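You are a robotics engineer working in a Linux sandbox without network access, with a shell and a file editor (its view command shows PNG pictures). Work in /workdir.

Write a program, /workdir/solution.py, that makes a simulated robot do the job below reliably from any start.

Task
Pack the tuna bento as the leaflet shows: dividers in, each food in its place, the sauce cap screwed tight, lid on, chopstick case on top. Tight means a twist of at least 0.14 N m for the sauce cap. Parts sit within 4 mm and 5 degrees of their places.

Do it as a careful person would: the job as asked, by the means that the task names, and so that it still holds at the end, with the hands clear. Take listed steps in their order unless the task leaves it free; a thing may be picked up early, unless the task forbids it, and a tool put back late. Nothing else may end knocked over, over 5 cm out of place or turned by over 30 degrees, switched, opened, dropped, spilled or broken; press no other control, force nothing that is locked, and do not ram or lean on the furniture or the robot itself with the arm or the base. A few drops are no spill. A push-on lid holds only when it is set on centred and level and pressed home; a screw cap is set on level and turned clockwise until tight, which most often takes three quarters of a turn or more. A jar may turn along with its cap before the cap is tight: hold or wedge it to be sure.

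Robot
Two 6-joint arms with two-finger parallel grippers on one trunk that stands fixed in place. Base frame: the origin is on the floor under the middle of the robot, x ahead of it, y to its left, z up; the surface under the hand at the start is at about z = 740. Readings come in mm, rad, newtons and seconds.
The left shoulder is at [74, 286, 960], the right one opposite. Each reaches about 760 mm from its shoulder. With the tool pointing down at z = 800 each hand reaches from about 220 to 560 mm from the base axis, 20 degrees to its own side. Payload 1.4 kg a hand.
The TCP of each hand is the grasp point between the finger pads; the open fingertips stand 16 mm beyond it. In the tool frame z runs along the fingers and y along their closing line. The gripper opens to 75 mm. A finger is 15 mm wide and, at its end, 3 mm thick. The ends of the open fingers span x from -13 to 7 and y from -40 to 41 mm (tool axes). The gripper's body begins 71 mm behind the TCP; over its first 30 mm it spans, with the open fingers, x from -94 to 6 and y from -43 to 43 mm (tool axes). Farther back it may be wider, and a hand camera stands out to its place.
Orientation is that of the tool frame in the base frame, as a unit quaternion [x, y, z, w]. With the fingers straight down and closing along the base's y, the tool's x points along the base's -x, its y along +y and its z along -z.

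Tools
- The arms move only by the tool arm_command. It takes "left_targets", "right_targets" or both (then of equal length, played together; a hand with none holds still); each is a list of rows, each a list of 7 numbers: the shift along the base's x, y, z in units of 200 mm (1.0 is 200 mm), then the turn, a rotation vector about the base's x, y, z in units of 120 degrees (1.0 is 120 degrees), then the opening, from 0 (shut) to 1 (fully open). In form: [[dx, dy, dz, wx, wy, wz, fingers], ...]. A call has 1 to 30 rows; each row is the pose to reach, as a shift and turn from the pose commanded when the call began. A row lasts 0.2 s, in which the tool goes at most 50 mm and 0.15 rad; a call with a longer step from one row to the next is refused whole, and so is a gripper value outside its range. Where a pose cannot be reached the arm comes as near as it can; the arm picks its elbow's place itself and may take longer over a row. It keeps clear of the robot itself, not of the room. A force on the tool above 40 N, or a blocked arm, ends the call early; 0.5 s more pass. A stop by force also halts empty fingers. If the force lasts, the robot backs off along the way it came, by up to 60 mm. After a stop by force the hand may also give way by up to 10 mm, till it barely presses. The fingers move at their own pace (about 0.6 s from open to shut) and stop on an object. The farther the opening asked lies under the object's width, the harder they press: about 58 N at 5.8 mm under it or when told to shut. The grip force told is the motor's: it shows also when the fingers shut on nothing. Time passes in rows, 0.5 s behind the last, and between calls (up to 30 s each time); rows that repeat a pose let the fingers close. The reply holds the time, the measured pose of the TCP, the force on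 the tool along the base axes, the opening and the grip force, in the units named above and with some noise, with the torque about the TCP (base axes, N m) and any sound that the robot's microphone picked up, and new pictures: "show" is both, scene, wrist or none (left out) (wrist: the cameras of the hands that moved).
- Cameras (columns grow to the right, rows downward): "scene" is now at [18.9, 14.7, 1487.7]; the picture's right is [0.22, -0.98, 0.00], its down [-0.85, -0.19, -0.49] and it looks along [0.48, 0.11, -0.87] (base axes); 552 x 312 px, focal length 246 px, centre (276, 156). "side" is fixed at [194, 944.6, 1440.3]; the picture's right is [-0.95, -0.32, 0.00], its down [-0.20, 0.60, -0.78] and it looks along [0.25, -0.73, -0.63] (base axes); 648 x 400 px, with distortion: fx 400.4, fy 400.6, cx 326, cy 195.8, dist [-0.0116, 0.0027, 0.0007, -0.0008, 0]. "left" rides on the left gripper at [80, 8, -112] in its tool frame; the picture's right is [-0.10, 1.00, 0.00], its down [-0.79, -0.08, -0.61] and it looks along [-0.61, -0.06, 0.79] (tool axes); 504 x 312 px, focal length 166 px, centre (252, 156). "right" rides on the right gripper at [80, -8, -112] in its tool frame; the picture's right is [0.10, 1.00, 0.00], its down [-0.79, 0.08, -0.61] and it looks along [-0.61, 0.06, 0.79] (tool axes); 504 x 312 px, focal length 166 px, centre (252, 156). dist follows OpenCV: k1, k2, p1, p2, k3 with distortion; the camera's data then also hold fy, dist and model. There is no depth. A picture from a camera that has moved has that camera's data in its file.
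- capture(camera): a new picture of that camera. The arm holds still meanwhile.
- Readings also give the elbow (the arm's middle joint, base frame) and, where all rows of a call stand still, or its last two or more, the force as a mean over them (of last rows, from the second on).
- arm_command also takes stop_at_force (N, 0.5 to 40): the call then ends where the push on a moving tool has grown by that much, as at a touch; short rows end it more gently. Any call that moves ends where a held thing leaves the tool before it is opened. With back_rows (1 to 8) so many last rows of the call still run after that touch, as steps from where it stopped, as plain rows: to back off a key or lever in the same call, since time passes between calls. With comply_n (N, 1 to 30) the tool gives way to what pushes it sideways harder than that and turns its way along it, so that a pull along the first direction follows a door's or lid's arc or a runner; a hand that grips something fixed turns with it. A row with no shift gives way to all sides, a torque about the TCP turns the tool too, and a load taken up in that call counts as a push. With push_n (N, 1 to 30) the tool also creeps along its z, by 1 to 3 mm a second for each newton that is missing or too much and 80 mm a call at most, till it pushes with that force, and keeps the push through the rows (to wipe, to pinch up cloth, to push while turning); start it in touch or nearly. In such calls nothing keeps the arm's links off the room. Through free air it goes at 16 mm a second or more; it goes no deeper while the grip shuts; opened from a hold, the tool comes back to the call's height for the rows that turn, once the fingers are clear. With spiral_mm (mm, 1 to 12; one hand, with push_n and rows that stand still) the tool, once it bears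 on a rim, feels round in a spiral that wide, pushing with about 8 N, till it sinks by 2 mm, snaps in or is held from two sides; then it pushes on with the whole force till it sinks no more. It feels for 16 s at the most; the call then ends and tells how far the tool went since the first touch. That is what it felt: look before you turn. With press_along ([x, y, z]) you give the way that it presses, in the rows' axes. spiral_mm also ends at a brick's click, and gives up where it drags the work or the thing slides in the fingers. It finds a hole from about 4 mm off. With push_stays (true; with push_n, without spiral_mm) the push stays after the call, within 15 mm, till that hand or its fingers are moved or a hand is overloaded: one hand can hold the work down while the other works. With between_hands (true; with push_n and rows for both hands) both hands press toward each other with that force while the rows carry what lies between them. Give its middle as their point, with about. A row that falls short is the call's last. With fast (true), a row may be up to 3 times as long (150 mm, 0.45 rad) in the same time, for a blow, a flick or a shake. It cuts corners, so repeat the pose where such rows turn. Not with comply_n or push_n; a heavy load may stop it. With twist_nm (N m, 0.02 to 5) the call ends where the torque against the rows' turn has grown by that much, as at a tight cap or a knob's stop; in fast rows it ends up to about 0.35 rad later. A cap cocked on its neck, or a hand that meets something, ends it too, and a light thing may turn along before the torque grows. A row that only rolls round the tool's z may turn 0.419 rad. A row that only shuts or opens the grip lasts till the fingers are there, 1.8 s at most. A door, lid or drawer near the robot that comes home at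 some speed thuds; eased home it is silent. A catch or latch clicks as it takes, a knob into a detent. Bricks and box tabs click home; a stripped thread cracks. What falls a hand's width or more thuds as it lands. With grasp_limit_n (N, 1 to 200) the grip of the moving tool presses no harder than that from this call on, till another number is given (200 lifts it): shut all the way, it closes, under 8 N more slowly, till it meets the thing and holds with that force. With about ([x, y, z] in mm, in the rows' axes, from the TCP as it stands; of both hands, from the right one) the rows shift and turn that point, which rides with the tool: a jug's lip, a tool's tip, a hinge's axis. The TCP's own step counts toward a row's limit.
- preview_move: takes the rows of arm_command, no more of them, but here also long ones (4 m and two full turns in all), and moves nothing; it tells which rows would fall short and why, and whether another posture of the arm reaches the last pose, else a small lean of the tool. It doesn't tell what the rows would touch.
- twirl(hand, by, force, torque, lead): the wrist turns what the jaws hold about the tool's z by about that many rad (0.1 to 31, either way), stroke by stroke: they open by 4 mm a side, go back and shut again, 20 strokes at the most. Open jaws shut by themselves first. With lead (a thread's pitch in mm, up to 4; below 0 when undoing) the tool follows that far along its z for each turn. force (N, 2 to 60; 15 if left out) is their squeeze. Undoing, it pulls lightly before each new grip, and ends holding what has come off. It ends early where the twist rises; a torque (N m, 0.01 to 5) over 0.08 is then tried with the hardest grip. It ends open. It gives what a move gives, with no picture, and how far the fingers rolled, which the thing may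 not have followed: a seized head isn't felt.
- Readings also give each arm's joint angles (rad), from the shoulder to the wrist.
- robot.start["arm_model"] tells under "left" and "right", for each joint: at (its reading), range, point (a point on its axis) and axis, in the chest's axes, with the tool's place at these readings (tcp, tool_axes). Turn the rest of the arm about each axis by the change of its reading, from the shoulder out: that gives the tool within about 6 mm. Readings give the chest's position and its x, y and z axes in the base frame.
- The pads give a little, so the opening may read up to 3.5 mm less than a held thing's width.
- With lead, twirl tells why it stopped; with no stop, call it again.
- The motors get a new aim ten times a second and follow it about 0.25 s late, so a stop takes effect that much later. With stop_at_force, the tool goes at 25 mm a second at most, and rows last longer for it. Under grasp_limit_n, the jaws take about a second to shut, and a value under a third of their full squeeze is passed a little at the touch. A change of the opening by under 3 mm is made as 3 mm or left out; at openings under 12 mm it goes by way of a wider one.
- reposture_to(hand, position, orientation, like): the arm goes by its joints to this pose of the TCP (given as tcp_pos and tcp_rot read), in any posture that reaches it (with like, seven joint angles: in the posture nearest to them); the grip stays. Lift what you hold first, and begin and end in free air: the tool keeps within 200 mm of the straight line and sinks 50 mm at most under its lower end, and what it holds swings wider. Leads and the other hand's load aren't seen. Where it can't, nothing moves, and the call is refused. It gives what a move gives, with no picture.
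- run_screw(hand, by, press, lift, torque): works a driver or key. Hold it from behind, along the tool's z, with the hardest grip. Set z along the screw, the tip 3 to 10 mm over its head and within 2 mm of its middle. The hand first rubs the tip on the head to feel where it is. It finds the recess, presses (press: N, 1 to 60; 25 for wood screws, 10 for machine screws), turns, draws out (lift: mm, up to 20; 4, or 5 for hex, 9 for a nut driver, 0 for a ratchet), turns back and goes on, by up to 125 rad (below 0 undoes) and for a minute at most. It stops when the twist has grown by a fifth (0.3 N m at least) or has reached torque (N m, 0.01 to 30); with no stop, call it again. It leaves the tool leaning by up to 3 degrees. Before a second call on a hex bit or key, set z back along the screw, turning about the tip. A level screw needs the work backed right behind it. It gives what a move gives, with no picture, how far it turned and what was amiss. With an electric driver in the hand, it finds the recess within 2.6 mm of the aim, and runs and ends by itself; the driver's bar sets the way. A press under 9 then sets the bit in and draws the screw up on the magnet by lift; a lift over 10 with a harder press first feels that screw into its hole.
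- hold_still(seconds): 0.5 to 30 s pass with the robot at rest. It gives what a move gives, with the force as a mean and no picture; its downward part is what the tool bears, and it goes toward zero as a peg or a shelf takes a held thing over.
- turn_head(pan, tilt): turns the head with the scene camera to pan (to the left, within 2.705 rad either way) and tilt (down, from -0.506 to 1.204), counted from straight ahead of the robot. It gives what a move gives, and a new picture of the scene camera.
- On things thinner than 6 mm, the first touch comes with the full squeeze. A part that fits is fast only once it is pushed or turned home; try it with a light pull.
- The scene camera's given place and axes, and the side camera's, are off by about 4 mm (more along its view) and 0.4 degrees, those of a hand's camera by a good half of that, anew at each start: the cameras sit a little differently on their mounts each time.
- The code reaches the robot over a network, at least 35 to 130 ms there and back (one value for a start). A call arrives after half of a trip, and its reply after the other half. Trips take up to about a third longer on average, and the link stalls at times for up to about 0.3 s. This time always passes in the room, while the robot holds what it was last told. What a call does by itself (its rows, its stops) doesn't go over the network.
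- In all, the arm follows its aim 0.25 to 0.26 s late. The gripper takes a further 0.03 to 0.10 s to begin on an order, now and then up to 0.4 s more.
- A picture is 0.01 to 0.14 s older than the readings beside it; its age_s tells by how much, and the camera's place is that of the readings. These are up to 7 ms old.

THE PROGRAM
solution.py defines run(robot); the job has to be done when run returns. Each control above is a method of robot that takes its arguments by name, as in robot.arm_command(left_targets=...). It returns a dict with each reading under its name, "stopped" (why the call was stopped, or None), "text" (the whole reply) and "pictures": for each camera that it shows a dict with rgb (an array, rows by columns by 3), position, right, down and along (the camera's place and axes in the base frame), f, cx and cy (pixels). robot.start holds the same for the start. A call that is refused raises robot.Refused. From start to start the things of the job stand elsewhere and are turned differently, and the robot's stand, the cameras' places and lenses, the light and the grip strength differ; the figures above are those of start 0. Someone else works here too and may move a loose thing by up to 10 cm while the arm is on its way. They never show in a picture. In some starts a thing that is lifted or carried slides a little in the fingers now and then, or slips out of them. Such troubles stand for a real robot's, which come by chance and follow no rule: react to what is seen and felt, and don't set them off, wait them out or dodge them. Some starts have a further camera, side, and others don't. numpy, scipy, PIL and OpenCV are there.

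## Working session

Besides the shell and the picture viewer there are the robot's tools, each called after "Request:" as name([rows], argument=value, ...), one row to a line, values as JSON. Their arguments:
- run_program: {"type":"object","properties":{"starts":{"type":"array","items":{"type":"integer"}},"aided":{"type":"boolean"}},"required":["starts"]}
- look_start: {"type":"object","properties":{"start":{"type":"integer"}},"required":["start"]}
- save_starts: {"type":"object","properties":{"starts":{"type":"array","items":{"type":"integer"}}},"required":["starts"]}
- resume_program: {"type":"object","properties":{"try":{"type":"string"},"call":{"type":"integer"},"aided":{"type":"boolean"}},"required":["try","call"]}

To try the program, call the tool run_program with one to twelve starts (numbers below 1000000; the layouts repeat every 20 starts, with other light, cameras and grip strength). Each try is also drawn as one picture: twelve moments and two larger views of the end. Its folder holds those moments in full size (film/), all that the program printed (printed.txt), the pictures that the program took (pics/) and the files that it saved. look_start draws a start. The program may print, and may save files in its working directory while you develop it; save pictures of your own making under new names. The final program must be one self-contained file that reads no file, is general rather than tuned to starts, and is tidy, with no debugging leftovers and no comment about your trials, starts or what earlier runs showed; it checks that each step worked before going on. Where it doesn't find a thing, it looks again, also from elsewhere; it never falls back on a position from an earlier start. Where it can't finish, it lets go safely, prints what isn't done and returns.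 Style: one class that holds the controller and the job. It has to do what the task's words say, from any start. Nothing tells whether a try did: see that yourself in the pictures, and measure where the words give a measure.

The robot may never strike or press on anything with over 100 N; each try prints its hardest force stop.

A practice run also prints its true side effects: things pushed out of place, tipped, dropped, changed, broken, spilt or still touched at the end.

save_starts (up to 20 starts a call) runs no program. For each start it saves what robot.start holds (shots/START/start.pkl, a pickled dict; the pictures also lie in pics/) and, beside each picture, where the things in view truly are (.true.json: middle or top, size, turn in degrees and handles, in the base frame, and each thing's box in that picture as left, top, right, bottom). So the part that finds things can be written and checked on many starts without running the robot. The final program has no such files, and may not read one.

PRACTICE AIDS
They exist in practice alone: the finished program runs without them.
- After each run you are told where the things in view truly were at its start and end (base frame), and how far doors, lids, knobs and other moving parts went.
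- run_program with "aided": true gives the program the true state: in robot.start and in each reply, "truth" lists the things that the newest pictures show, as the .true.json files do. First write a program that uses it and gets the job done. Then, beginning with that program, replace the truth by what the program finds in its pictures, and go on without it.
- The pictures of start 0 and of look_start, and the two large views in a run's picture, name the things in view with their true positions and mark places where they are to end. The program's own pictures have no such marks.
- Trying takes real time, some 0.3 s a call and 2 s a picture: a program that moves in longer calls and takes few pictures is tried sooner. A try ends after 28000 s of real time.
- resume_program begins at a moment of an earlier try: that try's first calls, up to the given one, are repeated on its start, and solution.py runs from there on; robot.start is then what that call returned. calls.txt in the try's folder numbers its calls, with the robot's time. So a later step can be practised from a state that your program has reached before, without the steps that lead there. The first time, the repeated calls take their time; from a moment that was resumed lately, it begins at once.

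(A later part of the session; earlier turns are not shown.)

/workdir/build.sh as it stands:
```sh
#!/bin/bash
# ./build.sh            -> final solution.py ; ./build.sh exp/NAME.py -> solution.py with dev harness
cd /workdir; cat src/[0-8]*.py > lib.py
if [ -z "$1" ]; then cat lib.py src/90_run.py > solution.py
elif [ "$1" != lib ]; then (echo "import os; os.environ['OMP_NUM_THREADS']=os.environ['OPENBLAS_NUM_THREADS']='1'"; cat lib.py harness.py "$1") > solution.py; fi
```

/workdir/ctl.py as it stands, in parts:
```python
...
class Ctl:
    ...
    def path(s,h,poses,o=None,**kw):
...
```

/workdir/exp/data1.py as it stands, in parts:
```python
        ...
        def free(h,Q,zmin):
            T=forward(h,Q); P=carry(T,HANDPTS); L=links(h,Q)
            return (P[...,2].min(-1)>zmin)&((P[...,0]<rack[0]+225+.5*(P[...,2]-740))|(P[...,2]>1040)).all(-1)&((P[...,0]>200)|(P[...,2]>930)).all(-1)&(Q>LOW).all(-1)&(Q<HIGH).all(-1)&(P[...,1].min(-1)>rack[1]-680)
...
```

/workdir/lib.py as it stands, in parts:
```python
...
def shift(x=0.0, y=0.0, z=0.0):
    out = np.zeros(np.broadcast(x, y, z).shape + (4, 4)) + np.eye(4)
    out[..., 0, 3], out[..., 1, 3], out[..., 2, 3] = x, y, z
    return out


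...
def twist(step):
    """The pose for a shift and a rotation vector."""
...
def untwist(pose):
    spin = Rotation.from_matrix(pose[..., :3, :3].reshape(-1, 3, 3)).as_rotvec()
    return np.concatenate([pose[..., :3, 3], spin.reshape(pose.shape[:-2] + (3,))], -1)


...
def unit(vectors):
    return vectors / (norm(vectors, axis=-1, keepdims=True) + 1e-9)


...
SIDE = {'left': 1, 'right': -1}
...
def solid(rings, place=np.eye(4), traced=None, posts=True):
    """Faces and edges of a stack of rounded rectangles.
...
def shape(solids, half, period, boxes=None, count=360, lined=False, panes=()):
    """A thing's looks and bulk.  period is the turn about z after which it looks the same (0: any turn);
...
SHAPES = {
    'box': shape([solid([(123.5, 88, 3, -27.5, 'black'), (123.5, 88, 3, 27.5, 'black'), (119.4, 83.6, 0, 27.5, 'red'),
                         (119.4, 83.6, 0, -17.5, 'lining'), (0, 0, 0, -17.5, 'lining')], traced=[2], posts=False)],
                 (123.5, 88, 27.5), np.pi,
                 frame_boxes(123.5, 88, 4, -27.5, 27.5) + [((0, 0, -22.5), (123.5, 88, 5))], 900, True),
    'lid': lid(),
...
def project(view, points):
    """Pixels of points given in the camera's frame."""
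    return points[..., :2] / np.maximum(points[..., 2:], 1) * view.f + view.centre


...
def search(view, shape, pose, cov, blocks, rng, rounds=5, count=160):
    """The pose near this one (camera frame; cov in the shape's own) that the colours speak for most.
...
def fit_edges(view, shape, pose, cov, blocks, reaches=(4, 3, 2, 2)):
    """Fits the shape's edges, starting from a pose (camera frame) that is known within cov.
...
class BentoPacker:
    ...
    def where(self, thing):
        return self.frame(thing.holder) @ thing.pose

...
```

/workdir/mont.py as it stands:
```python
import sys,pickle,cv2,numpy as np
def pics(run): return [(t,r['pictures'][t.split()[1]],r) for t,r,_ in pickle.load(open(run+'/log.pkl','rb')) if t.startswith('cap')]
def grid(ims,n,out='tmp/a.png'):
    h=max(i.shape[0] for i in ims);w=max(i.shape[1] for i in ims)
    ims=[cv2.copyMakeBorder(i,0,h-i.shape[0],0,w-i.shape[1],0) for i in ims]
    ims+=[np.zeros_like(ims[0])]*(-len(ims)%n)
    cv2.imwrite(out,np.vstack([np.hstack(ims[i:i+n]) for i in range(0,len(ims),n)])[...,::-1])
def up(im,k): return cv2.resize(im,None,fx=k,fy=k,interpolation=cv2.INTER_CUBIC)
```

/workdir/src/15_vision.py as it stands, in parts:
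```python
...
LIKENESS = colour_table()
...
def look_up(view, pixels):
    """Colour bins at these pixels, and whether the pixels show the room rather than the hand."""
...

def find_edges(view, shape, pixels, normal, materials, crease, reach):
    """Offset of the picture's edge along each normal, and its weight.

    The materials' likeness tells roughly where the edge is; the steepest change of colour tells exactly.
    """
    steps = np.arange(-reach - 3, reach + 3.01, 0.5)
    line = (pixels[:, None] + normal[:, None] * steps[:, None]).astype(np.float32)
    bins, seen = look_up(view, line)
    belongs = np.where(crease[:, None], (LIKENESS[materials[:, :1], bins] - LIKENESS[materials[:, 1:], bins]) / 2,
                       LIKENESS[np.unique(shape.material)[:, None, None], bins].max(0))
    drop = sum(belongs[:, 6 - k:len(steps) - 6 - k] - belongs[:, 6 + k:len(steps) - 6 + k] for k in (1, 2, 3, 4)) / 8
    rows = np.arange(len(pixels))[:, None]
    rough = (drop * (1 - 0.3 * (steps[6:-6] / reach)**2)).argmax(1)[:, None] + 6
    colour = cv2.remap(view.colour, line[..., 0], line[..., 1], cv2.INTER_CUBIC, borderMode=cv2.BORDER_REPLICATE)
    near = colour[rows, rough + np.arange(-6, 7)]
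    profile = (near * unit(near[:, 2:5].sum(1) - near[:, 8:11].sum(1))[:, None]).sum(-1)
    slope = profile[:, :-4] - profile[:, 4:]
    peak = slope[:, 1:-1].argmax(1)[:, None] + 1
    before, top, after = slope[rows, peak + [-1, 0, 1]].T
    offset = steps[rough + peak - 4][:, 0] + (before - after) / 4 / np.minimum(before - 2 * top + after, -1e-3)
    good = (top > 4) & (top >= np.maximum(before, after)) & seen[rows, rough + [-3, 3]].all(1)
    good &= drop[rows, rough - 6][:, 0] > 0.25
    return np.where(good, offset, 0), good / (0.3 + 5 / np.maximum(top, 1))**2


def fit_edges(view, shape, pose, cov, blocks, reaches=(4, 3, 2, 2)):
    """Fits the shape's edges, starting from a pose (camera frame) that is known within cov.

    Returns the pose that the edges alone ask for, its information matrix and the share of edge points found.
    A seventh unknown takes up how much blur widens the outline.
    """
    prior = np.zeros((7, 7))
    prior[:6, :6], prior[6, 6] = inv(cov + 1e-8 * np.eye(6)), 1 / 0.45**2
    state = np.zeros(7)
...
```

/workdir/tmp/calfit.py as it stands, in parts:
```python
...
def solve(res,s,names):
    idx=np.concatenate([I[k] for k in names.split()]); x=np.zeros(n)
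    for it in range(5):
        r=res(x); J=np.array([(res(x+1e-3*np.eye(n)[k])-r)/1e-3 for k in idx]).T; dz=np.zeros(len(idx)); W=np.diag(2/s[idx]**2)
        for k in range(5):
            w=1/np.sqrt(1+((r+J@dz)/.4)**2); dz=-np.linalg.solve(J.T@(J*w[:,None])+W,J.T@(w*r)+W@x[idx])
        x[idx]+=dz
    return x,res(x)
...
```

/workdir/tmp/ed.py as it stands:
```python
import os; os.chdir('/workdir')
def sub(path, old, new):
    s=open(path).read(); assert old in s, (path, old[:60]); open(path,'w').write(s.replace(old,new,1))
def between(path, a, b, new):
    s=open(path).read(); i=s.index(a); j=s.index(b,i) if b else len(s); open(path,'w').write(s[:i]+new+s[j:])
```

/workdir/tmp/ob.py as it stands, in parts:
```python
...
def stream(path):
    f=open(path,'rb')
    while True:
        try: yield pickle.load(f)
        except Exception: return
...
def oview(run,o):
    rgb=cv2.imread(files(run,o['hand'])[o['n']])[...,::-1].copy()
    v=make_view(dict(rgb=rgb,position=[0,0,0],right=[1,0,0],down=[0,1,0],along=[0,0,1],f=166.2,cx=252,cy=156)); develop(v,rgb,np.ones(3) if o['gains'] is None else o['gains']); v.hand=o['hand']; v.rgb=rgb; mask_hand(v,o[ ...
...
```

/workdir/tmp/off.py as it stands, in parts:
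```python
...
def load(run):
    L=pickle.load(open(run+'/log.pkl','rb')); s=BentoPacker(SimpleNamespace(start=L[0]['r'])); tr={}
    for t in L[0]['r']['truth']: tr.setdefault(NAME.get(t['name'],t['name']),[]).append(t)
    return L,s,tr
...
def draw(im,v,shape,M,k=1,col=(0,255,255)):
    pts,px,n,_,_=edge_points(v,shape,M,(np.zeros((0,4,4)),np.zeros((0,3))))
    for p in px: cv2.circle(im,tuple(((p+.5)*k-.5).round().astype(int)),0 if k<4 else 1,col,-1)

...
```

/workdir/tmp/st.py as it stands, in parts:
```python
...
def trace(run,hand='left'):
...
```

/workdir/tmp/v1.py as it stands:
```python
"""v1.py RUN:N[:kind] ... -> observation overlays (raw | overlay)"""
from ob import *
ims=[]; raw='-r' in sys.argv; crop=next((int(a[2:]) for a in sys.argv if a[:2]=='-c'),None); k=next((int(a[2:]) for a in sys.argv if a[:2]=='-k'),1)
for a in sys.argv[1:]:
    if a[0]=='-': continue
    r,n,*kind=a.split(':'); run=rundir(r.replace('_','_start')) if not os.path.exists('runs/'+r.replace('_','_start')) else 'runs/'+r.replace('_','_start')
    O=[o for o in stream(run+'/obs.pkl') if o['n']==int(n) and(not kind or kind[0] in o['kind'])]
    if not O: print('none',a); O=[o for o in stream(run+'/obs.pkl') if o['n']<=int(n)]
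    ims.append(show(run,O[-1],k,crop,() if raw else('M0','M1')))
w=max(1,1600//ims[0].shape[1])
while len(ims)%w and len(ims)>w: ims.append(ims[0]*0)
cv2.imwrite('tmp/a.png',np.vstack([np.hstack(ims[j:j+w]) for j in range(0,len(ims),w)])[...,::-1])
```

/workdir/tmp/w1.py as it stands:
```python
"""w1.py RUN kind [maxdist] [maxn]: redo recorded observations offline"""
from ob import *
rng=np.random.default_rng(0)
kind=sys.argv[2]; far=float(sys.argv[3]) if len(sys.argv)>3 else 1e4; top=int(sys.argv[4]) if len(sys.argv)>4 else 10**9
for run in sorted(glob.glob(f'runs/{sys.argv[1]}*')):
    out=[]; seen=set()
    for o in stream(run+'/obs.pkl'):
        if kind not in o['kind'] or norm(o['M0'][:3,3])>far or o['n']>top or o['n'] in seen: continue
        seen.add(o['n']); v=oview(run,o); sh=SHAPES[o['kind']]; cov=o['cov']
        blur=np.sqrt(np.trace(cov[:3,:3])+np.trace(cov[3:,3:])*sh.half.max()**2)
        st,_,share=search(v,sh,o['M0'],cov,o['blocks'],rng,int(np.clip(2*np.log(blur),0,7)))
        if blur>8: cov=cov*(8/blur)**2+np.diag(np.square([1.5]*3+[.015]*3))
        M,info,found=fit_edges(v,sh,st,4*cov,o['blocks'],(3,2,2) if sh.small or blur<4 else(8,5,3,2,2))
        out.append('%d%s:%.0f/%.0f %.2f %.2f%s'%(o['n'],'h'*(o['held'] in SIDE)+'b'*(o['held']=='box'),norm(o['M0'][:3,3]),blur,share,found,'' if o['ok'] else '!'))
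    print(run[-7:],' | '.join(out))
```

```bash
cd /workdir; python tmp/w1.py 027 pot 260 | cut -c1-900; python tmp/w1.py 027 roll 260 | cut -c1-1200; python tmp/w1.py 027 tuna 260 | cut -c1-1200
```

```text
_start0 
_start1 84:181/9 0.70 0.39 | 86:175/3 0.67 0.29! | 109:202/4 0.43 0.39! | 112:183/9 0.91 0.65 | 114:170/3 0.61 0.39! | 118:175/6 0.36 0.15! | 120:163/4 0.22 0.18! | 127:161/4 0.18 0.40 | 130:163/3 0.25 0.42 | 132:152/3 0.10 0.38! | 139:150/4 -0.00 0.00! | 146:151/4 -0.03 0.04! | 149h:150/3 0.09 0.02! | 152h:150/3 0.13 0.02! | 154h:149/3 0.08 0.00! | 156h:149/3 0.13 0.02! | 158h:149/3 0.20 0.05! | 165h:149/3 0.17 0.00! | 167h:149/3 0.16 0.04! | 171b:173/3 0.15 0.41! | 173b:188/3 0.53 0.36! | 175b:169/3 0.36 0.48 | 177b:169/2 0.38 0.48 | 179b:170/2 0.40 0.50 | 181b:152/2 0.24 0.43 | 188b:153/2 0.28 0.39 | 195b:153/2 0.25 0.40 | 198h:146/3 0.25 0.22! | 200h:146/3 0.38 0.30! | 202h:146/3 0.29 0.26! | 205h:146/3 0.37 0.36! | 209h:146/3 0.31 0.37! | 211h:146/3 0.33 0.30! | 213h:153/3 0.26 0.59 | 218h:155/2 0.35 0.54 | 225h:156/2 0.32 0.56 | 229h:157/1 0.30 0.55 | 233b:185/3 0.14 0.56! | 235b:1
start12 162:198/7 0.45 0.23! | 164:166/4 0.55 0.25! | 166:152/4 0.53 0.14! | 169h:152/3 0.44 0.13! | 171h:152/3 0.49 0.09! | 173h:152/3 0.34 0.12! | 177h:152/3 0.30 0.07! | 179h:152/3 0.03 0.11! | 184h:152/3 0.23 0.49! | 188b:192/3 0.28 0.24! | 191b:197/3 0.41 0.56 | 193b:174/1 0.56 0.63 | 195b:151/1 0.44 0.45 | 199b:151/1 0.51 0.42 | 201b:152/1 0.42 0.41 | 204h:153/3 0.65 0.42! | 206h:147/2 0.65 0.44 | 208h:147/1 0.65 0.46 | 214h:147/1 0.65 0.50 | 218h:147/1 0.65 0.48 | 224h:147/1 0.64 0.50 | 226h:147/1 0.75 0.56 | 233h:147/1 0.74 0.50 | 240h:147/1 0.74 0.52 | 247h:146/1 0.71 0.40! | 251b:210/3 0.87 0.73 | 253b:194/2 0.45 0.40 | 255b:173/1 0.50 0.42 | 257b:146/2 0.58 0.23!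 | 261b:146/2 0.62 0.25! | 264h:146/2 0.66 0.09! | 266h:146/3 0.74 0.18 | 268h:145/2 0.67 0.18! | 273h:141/3 0.73 0.55 | 280h:141/1 0.73 0.51 | 283h:140/1 0.77 0.47 | 285h:139/1 0.38 0.00! | 292h:134/2 0.81 0.44 | 299h
_start4 92:164/9 0.72 0.67 | 94:161/3 0.54 0.23!
_start5 73:177/9 0.78 0.71 | 75:212/3 0.52 0.25
_start7 84:168/9 0.71 0.57 | 86:166/2 0.44 0.42!
_start0 76:178/9 0.79 0.81 | 78:169/3 0.57 0.76 | 138:202/7 0.75 0.70 | 140:165/2 0.74 0.68 | 142:170/2 0.81 0.76 | 144:148/2 0.93 0.81 | 147:154/1 0.85 0.70 | 150h:154/3 0.68 0.91 | 153h:154/2 0.83 0.89 | 155h:155/1 0.82 0.88 | 159h:156/1 0.86 0.90 | 161h:156/1 0.87 0.89 | 163h:156/1 0.81 0.76 | 170h:156/1 0.83 0.90 | 174b:209/3 0.90 0.94 | 177:203/3 0.86 0.87 | 179:178/2 0.85 0.77 | 181:152/2 0.93 0.72 | 184h:151/3 0.84 0.80 | 186h:152/2 0.96 0.72 | 191:204/6 0.99 0.60 | 195:188/4 0.58 0.72 | 197:165/2 0.18 0.68! | 200:170/2 0.05 0.75! | 202:147/2 0.24 0.62! | 205h:146/2 -0.05 0.60! | 208h:146/3 0.20 0.65! | 210h:146/3 0.05 0.65! | 212h:146/3 -0.06 0.73! | 216b:190/3 0.40 0.96 | 218b:199/1 0.58 1.00 | 220b:171/1 0.52 0.89 | 222b:149/1 0.38 0.84 | 225b:152/1 0.34 0.85 | 228h:153/3 0.30 0.72! | 230h:153/3 0.42 0.66! | 232h:169/2 0.80 0.57 | 235h:170/1 0.74 0.69 | 237h:171/1 0.75 0.67 | 242h:171/1 0.76 0.71 | 244h:172/1 0.71 0.71 | 248b:220/3 -0.95 0.16! | 254b:148/12 0.36 0.15! | 257b:162/13 0.34 0.13! | 259b:195/12 -0.04 0.65!
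_start1 80:169/9 0.78 0.77 | 82:181/2 0.79 0.78
start12 83:185/9 0.88 0.82 | 86:161/3 0.37 0.72!
_start4 88:178/9 0.78 0.90 | 90:186/3 0.36 0.76
_start5 68:189/10 0.71 0.84 | 71:180/3 0.70 0.93 | 158:172/8 0.48 0.75 | 160:159/3 0.28 0.56! | 166:156/4 0.43 0.71 | 173h:148/2 0.83 0.33 | 178b:158/13 0.59 0.81 | 180b:198/3 0.01 0.84! | 183b:201/4 -0.01 0.83! | 185b:173/3 -0.39 0.46! | 202h:156/3 -0.01 0.67! | 205h:156/3 -0.37 0.80! | 212:193/7 0.60 0.82 | 214:194/3 0.62 0.72 | 216:170/2 0.64 0.68 | 218:150/2 0.58 0.51 | 221:150/1 0.64 0.52 | 226:178/7 0.96 0.74 | 228:173/2 0.64 0.71 | 230:196/3 0.62 0.76 | 232:170/2 0.68 0.75 | 234:167/2 0.66 0.73 | 236:151/2 0.60 0.58 | 238:150/1 0.63 0.58
_start7 80:159/9 0.91 0.90 | 82:167/3 0.48 0.73! | 254:170/7 0.73 0.72
_start0 
_start1 66:185/11 0.83 0.56 | 68:189/4 0.87 0.83 | 118:165/4 0.64 0.65
start12 60:165/11 0.81 0.87 | 62:148/2 0.70 0.74
_start4 248:198/9 0.73 0.73 | 250:166/2 0.72 0.67 | 252:151/2 0.51 0.56 | 255h:151/3 0.48 0.49 | 257h:153/2 0.46 0.59 | 262:200/8 0.77 0.87 | 266:200/3 0.79 0.82 | 268:165/2 0.70 0.71 | 270:151/2 0.68 0.69 | 273:152/1 0.78 0.66 | 276h:152/3 0.74 0.82 | 278h:156/2 0.79 0.81 | 280h:158/1 0.80 0.82 | 283h:158/1 0.78 0.79 | 285h:158/1 0.80 0.84 | 290h:159/1 0.78 0.88 | 294b:204/3 0.61 0.80 | 296b:199/2 0.65 0.97 | 298b:166/1 0.74 0.99 | 300b:166/1 0.78 1.00 | 302b:153/1 0.71 0.93 | 306b:154/1 0.80 1.00 | 311b:169/15 0.62 0.92 | 313b:221/3 0.18 0.37! | 315b:199/3 0.77 0.91 | 318b:201/2 0.73 0.99
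_start5 
_start7 254:194/9 0.72 0.69 | 256:166/2 0.34 0.57 | 258:153/2 0.24 0.52 | 260:155/2 0.32 0.55 | 262:155/1 0.25 0.58 | 265h:156/3 0.39 0.55 | 267h:156/2 0.45 0.74 | 269h:156/1 0.44 0.74 | 274h:156/1 0.42 0.72 | 277h:156/1 0.44 0.73 | 279h:156/1 0.29 0.55! | 285h:158/2 -0.06 0.42! | 289b:202/3 0.56 0.89! | 291b:203/3 0.07 0.52! | 294b:198/3 0.80 0.47 | 296b:166/3 0.61 0.50 | 300b:169/3 0.87 0.54 | 305b:171/3 0.79 0.53 | 309b:171/3 0.80 0.52 | 314h:153/4 0.72 0.71 | 316h:156/2 0.69 0.78 | 321:204/8 0.69 0.88 | 323:206/2 0.70 0.86 | 325:169/2 0.62 0.84 | 327:154/2 0.64 0.73 | 330:156/1 0.63 0.74 | 333h:155/3 0.62 0.73 | 335h:156/2 0.80 0.88 | 337h:156/1 0.79 0.89 | 340h:156/1 0.79 0.86 | 342h:156/1 0.84 1.00 | 345h:156/1 0.81 1.00 | 349b:201/3 0.66 0.88! | 351b:206/2 0.74 1.00 | 360b:170/2 0.69 0.82 | 367b:171/2 0.71 0.88 | 372h:155/3 0.79 0.91 | 374h:157/2 0.52 0.72 | 379:209/8 0.55 0.92 | 381:204/2 0.64 0.94 | 383:168/2 0.63 0.81 | 385:154/2 0.70 0.79 | 388h:152/3 -0.01 0.66! | 390h:165/2 0.78 0.73 | 392h:167/1 0.83 0.85 | 394h:168/1 0.81 0.84 | 398h:168/1 0.87 0.89 | 402h:169/1 0.79 0.82 | 406b:213/3 0.60 0.70 | 408b:201/2 0.22 0.81!
```

```bash
cd /workdir; python tmp/v1.py -r -k3 -c44 027_1:84:pot 027_1:112:pot 027_1:114:pot 027_1:120:pot 027_1:132:pot 027_1:146:pot 027_1:152:pot 027_1:175:pot 027_1:198:pot 027_1:218:pot 027_12:162:pot 027_12:164:pot 027_12:166:pot 027_12:171:pot 027_12:191:pot 027_12:208:pot 027_12:251:pot 027_12:257:pot 027_4:92:pot 027_4:94:pot 027_5:73:pot 027_5:75:pot 027_7:84:pot 027_7:86:pot
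```

```text
(no output)
```

View /workdir/tmp/a.png

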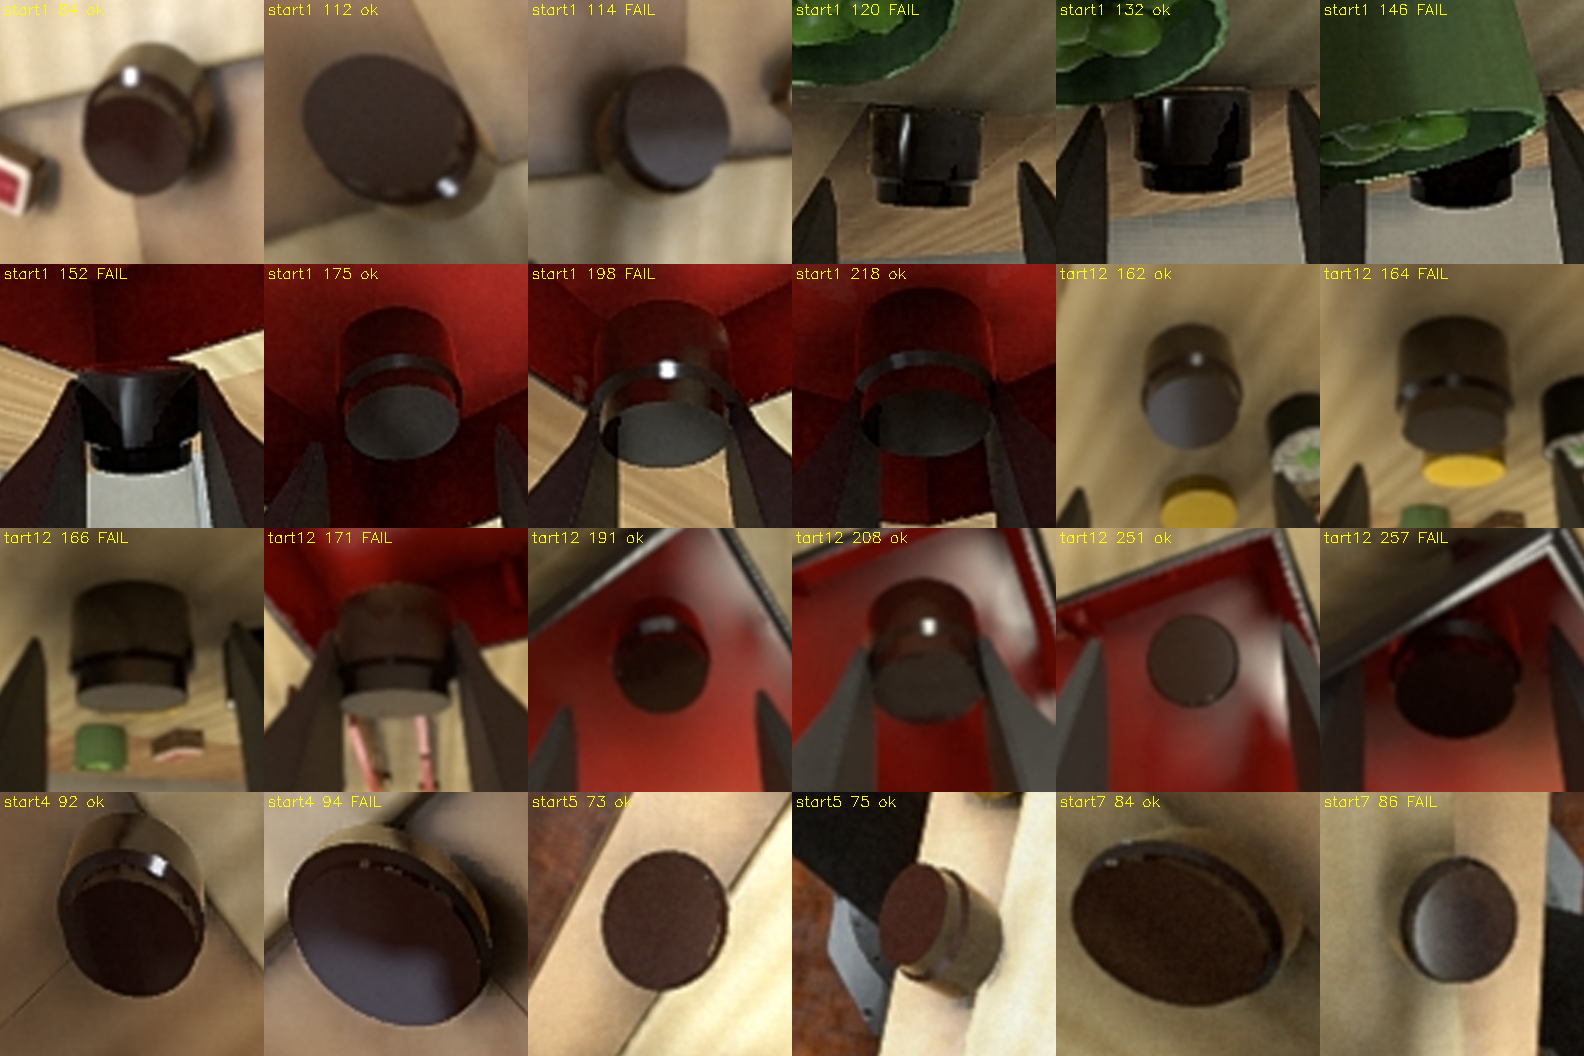

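```bash
cd /workdir; cp -r src src_ctx7; cat tmp/off.py | head -30; cat > tmp/b1.py <<'E'
"""b1.py: benchmark of sightings of small things"""
from ob import *
import lib
rng=np.random.default_rng(0)
def cases():
    if os.path.exists('tmp/cases.pkl'): return pickle.load(open('tmp/cases.pkl','rb'))
    out=[]
    for run in sorted(glob.glob('runs/027*')):
        seen=set(); last={}
        for o in stream(run+'/obs.pkl'):
            if not SHAPES[o['kind']].small or norm(o['M0'][:3,3])>260 or (o['n'],o['kind']) in seen: continue
            seen.add((o['n'],o['kind']))
            if o['kind'] in last and norm(last[o['kind']]['M0']-o['M0'])<6 and o['n']-last[o['kind']]['n']<12: continue
            last[o['kind']]=o; o['run']=run; out.append(o)
    pickle.dump(out,open('tmp/cases.pkl','wb')); return out
def bench(fn,kinds=None,verbose=False):
    R={}
    for o in cases():
        if kinds and o['kind'] not in kinds: continue
        v=oview(o['run'],o); sh=SHAPES[o['kind']]
        if o['held']==o['hand']: v.free[:]=1
        cov=np.diag(np.square([2.5,2.5,1,.02,.02,.06*bool(sh.period)])); M=o['M1']; res=[]
        for d in ((0,0),(3,0),(-1.5,2.6),(-1.5,-2.6)):
            S,info,ok,stats=fn(v,sh,M@shift(*d),cov,o['blocks'],rng)
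            P=inv(cov+1e-8*np.eye(6))*.25; x=np.linalg.solve(info+P,info@untwist(inv(M@shift(*d))@S)); S=M@shift(*d)@twist(x)
            res.append((*(S[:2,3]/S[2,3]*M[2,3]),ok,*stats))
        res=np.array(res,float); good=res[:,2]>0
        fp=[fn(v,sh,M@shift(*d),cov,o['blocks'],rng)[2] for d in ((14,0),(0,-14),(-50,20),(10,-55))] if not o['held'] in SIDE else [0]*4
        sp=norm(res[good,:2]-res[good,:2].mean(0),axis=1).max() if good.sum()>1 else np.nan
        R.setdefault(o['kind'],[]).append((good.mean(),sp,res[:,3].mean(),res[:,4].mean(),np.mean(fp[:2]),np.mean(fp[2:])))
        if verbose and (good.mean()<1 or sp>.7): print(o['run'][-7:],o['n'],o['kind'],o['held'],np.round(R[o['kind']][-1],2))
    for k,r in R.items():
        r=np.array(r); print('%-11s n %3d ok %.2f spread med %.2f p90 %.2f share %.2f found %.2f fp near %.2f far %.2f'%(k,len(r),r[:,0].mean(),np.nanmedian(r[:,1]),np.nanquantile(r[:,1],.9),*r[:,2:].mean(0)))
def old(v,sh,pose,cov,blocks,rng):
    blur=np.sqrt(np.trace(cov[:3,:3])+np.trace(cov[3:,3:])*sh.half.max()**2)
    st,_,share=search(v,sh,pose,cov,blocks,rng,int(np.clip(2*np.log(blur),0,7)))
    S,info,found=fit_edges(v,sh,st,4*cov,blocks,(3,2,2))
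    return S,info,share>.2 and found>.3,(share,found)
if __name__=='__main__':
    import time; t=time.time(); bench(old); print(time.time()-t)
E
./build.sh lib; python tmp/b1.py
```

```text
import os; os.environ['OMP_NUM_THREADS']=os.environ['OPENBLAS_NUM_THREADS']='1'
import sys,pickle,glob,time; sys.path.insert(0,'/workdir')
from lib import *; import lib
from mont import grid as mgrid,up
np.set_printoptions(precision=2,suppress=True,linewidth=190)
NAME={'bento box':'box','seared tuna slice':'tuna','omelette slice':'omelette','cucumber roll':'roll','bento lid':'lid'}
def tpose(t): return shift(*t['centre'])@turn(2,t['yaw']*DEG)
def load(run):
    L=pickle.load(open(run+'/log.pkl','rb')); s=BentoPacker(SimpleNamespace(start=L[0]['r'])); tr={}
    for t in L[0]['r']['truth']: tr.setdefault(NAME.get(t['name'],t['name']),[]).append(t)
    return L,s,tr
def replay(L,s):
    for e in L[1:]:
        if 'left_tcp_pos' in e['r']: s.take_readings(e['r'])
        for c,p in (e['r'].get('pictures') or {}).items():
            v=s.view_of(c,p); v.rgb=p['rgb']; yield e['tag'],v
def draw(im,v,shape,M,k=1,col=(0,255,255)):
    pts,px,n,_,_=edge_points(v,shape,M,(np.zeros((0,4,4)),np.zeros((0,3))))
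    for p in px: cv2.circle(im,tuple(((p+.5)*k-.5).round().astype(int)),0 if k<4 else 1,col,-1)

if os.path.exists('/workdir/tmp/a.png'): os.remove('/workdir/tmp/a.png')
rice ball   n  22 ok 1.00 spread med 0.03 p90 0.07 share 0.79 found 0.82 fp near 0.93 far 0.00
bean cup    n   6 ok 1.00 spread med 0.13 p90 0.38 share 0.97 found 0.82 fp near 1.00 far 0.00
roll        n  55 ok 0.84 spread med 0.07 p90 0.23 share 0.56 found 0.70 fp near 0.47 far 0.01
cap         n   3 ok 0.67 spread med 0.03 p90 0.05 share 0.47 found 0.91 fp near 0.33 far 0.00
ginger cup  n   5 ok 1.00 spread med 0.03 p90 0.06 share 0.68 found 0.83 fp near 0.90 far 0.00
tuna        n  47 ok 0.99 spread med 0.03 p90 0.10 share 0.66 found 0.76 fp near 0.31 far 0.01
pot         n 103 ok 0.62 spread med 0.13 p90 0.47 share 0.47 found 0.39 fp near 0.27 far 0.00
omelette    n   2 ok 1.00 spread med 0.02 p90 0.03 share 0.97 found 0.89 fp near 1.00 far 0.00
24.89660382270813
```

```bash
cd /workdir; cat > tmp/e1.py <<'E'
from ed import *
between('src/15_vision.py','def find_edges','def fit_edges','''def find_edges(view, shape, pixels, normal, materials, crease, reach, sharp=False):
    """Offset of the picture's edge along each normal, and its weight.

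    The materials' likeness tells roughly where the edge is; the steepest change of colour tells exactly.
    With sharp, any strong change of colour counts too: shade and mirroring disguise the materials.
    """
    steps = np.arange(-reach - 3, reach + 3.01, 0.5)
    line = (pixels[:, None] + normal[:, None] * steps[:, None]).astype(np.float32)
    bins, seen = look_up(view, line)
    colour = cv2.remap(view.colour, line[..., 0], line[..., 1], cv2.INTER_CUBIC, borderMode=cv2.BORDER_REPLICATE)
    belongs = np.where(crease[:, None], (LIKENESS[materials[:, :1], bins] - LIKENESS[materials[:, 1:], bins]) / 2,
                       LIKENESS[np.unique(shape.material)[:, None, None], bins].max(0))
    drop = sum(belongs[:, 6 - k:len(steps) - 6 - k] - belongs[:, 6 + k:len(steps) - 6 + k] for k in (1, 2, 3, 4)) / 8
    if sharp:
        contrast = norm(colour[:, 3:-9] - colour[:, 9:-3], axis=2) / (colour[:, 6:-6, 2] + 15)
        drop = np.maximum(drop, 0.3 * drop) + SHARP * np.tanh(contrast / SOFT)
    rows = np.arange(len(pixels))[:, None]
    rough = (drop * (1 - 0.3 * (steps[6:-6] / reach)**2)).argmax(1)[:, None] + 6
    near = colour[rows, rough + np.arange(-6, 7)]
    profile = (near * unit(near[:, 2:5].sum(1) - near[:, 8:11].sum(1))[:, None]).sum(-1)
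    slope = profile[:, :-4] - profile[:, 4:]
    peak = slope[:, 1:-1].argmax(1)[:, None] + 1
    before, top, after = slope[rows, peak + [-1, 0, 1]].T
    offset = steps[rough + peak - 4][:, 0] + (before - after) / 4 / np.minimum(before - 2 * top + after, -1e-3)
    good = (top > 4) & (top >= np.maximum(before, after)) & seen[rows, rough + [-3, 3]].all(1)
    good &= drop[rows, rough - 6][:, 0] > 0.25
    return np.where(good, offset, 0), good / (0.3 + 5 / np.maximum(top, 1))**2


SHARP, SOFT = 0.7, 0.4
''')
sub('src/15_vision.py','materials, crease, reach)\n        seen','materials, crease, reach, shape.small)\n        seen')
E
cd tmp; python e1.py; cd ..; ./build.sh lib; cat > tmp/b2.py <<'E'
from b1 import *
def new(v,sh,pose,cov,blocks,rng):
    blur=np.sqrt(np.trace(cov[:3,:3])+np.trace(cov[3:,3:])*sh.half.max()**2)
    st,_,share=search(v,sh,pose,cov,blocks,rng,int(np.clip(2*np.log(blur),0,7)))
    S,info,found=max((fit_edges(v,sh,p,4*cov,blocks,r) for p,r in((st,(3,2,2)),(pose,(5,3,2,2)))),key=lambda f:f[2])
    return S,info,share>.2 and found>.4 or found>.55,(share,found)
def pot(traced,neck):
    return shape([solid([(r, r, r, z, material) for r, z, material in ((0, -14.5, 'sauce'), (17.8, -14.5, 'mirror'), (17.8, 5, 'sauce'), (15.8, 5.5, neck), (15.8, 14.5, 'sauce'),(0, 14.5, 'sauce'))], traced=traced)], (18, 18, 14.5), 0)
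if __name__=='__main__':
    bench(new)
    for tr,neck in(([1,2,4],'mirror'),([2,4],'mirror'),([1,2,4],'sauce')):
        SHAPES['pot']=pot(tr,neck); print(tr,neck); bench(new,['pot'])
E
python tmp/b2.py
```

```text
rice ball   n  22 ok 1.00 spread med 0.02 p90 0.06 share 0.79 found 0.88 fp near 0.98 far 0.00
bean cup    n   6 ok 1.00 spread med 0.22 p90 0.47 share 0.97 found 0.85 fp near 0.58 far 0.00
roll        n  55 ok 0.90 spread med 0.04 p90 0.23 share 0.56 found 0.81 fp near 0.66 far 0.01
cap         n   3 ok 1.00 spread med 0.04 p90 0.06 share 0.47 found 0.95 fp near 0.83 far 0.17
ginger cup  n   5 ok 1.00 spread med 0.03 p90 0.04 share 0.68 found 0.85 fp near 0.90 far 0.00
tuna        n  47 ok 1.00 spread med 0.02 p90 0.07 share 0.66 found 0.92 fp near 0.65 far 0.02
pot         n 103 ok 0.87 spread med 0.15 p90 1.69 share 0.47 found 0.61 fp near 0.31 far 0.02
omelette    n   2 ok 1.00 spread med 0.02 p90 0.02 share 0.97 found 0.96 fp near 1.00 far 0.00
[1, 2, 4] mirror
pot         n 103 ok 0.81 spread med 0.18 p90 1.69 share 0.46 found 0.57 fp near 0.27 far 0.02
[2, 4] mirror
pot         n 103 ok 0.84 spread med 0.15 p90 2.25 share 0.46 found 0.58 fp near 0.26 far 0.04
[1, 2, 4] sauce
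pot         n 103 ok 0.87 spread med 0.17 p90 1.84 share 0.47 found 0.60 fp near 0.31 far 0.01
```

```bash
cd /workdir; cat > tmp/b3.py <<'E'
from b2 import *
def gallery(fn,kind,limit=24,k=3,crop=40,thr=.7):
    ims=[]
    for o in cases():
        if o['kind']!=kind: continue
        v=oview(o['run'],o); sh=SHAPES[kind]
        if o['held']==o['hand']: v.free[:]=1
        cov=np.diag(np.square([2.5,2.5,1,.02,.02,.06*bool(sh.period)])); M=o['M1']; res=[]; Ss=[]
        for d in ((0,0),(3,0),(-1.5,2.6),(-1.5,-2.6)):
            S,info,ok,stats=fn(v,sh,M@shift(*d),cov,o['blocks'],rng)
            P=inv(cov+1e-8*np.eye(6))*.25; x=np.linalg.solve(info+P,info@untwist(inv(M@shift(*d))@S)); S=M@shift(*d)@twist(x); Ss.append(S)
            res.append((*(S[:2,3]/S[2,3]*M[2,3]),ok,*stats))
        res=np.array(res,float); good=res[:,2]>0
        sp=norm(res[:,:2]-res[:,:2].mean(0),axis=1)
        if good.all() and sp.max()<thr: continue
        im=up(v.rgb,k); a=res[:,4].argmax(); b=norm(res[:,:2]-res[a,:2],axis=1).argmax()
        draw(im,v,sh,Ss[b],k,(255,0,255)); draw(im,v,sh,Ss[a],k,(0,255,255))
        u,w=np.clip(project(v,M[:3,3]),crop,[504-crop,312-crop]).astype(int); im=im[(w-crop)*k:(w+crop)*k,(u-crop)*k:(u+crop)*k].copy()
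        cv2.putText(im,f"{o['run'][-2:]}:{o['n']} {res[a,4]:.2f}/{res[b,4]:.2f} ok{good.sum()} {sp.max():.1f}",(3,14),0,.45,(255,255,0),1); ims.append(im)
    print(len(ims)); ims=ims[::max(1,len(ims)//limit)][:limit]; w=1600//ims[0].shape[1]
    while len(ims)%w: ims.append(ims[0]*0)
    cv2.imwrite('tmp/a.png',np.vstack([np.hstack(ims[j:j+w]) for j in range(0,len(ims),w)])[...,::-1])
if __name__=='__main__': gallery(new,sys.argv[1])
E
python tmp/b3.py pot
```

```text
34
```

View /workdir/tmp/a.png

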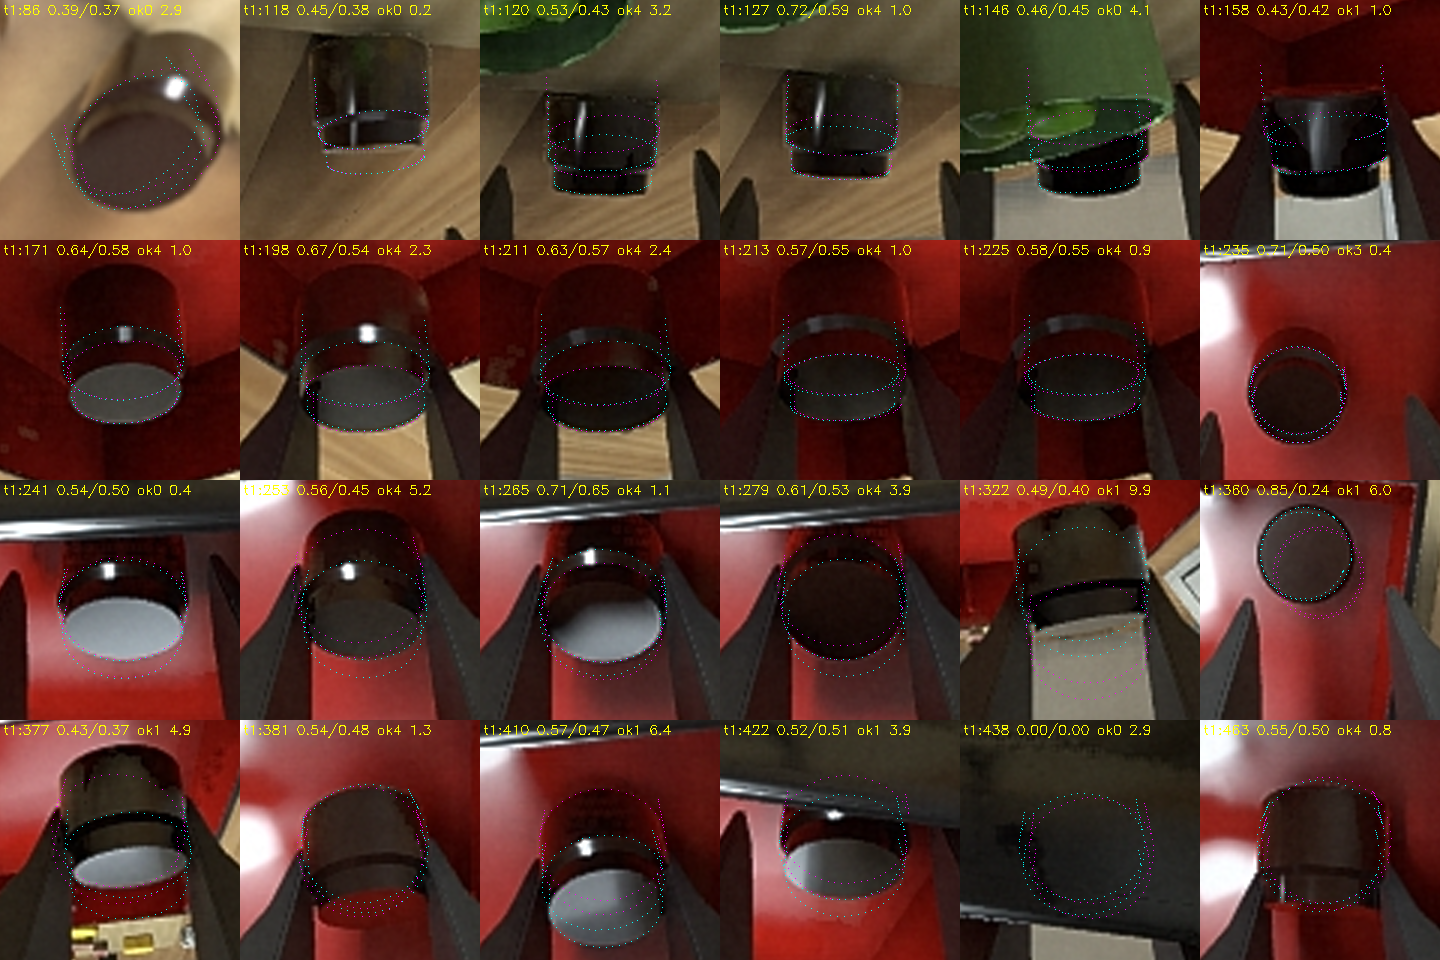

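```bash
cd /workdir; grep -n "pot" runs/027_start1/log.txt | sed 's/  */ /g' | cut -c1-200 | head -24; python tmp/v1.py -k2 027_1:84:pot 027_1:86:pot 027_1:109:pot 027_1:112:pot 027_1:114:pot 027_1:118:pot -c70 
```

```text
11:[82] t=197 look for pot [ 383.4 -277.7 754.5] 30
12:[86] t=204 see pot FAILED 0.68 0.29
18:[106] t=243 ===== pot
19:[106] t=243 PICK pot right [ 377.4 -279.3 757.8] tilt 18 tool tilt 18 askew 0 open 56/36 cost 0.7/0.8 -> [343.1 12.4 764.5] yaw 110 tilt 0
20:[109] t=252 see pot FAILED 0.46 0.35
21:[109] t=252 see pot FAILED 0.49 0.22
22:placing a pot: the pot is not where it was
24:[110] t=254 look for pot [ 377.4 -279.3 757.8] 30
25:[114] t=259 see pot FAILED 0.61 0.41
26:[114] t=259 PICK pot left [ 382.4 -279.4 762.3] tilt 9 tool tilt 45 askew 0 open 56/36 cost 1.8/1.8 -> [488.8 389.5 774.3] yaw 122 tilt 0
27:[118] t=276 see pot FAILED 0.34 0.24
28:[120] t=278 see pot FAILED 0.25 0.23
29:[120] t=278 see pot FAILED 0.24 0.29
30:[132] t=289 see pot FAILED 0.11 0.38
31:[139] t=296 see pot FAILED 0.00 0.00
32:[139] t=296 see pot FAILED 0.01 0.00
33:[146] t=304 see pot FAILED -0.02 0.04
34:[146] t=304 see pot FAILED -0.03 0.04
36:[149] t=308 see pot left FAILED 0.10 0.01
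37:[149] t=308 see pot left FAILED 0.13 0.01
38:[152] t=318 see pot left FAILED 0.12 0.05
39:[152] t=318 see pot left FAILED 0.15 0.12
40:[154] t=320 see pot left FAILED 0.14 0.02
41:[154] t=320 see pot left FAILED 0.14 0.07
```

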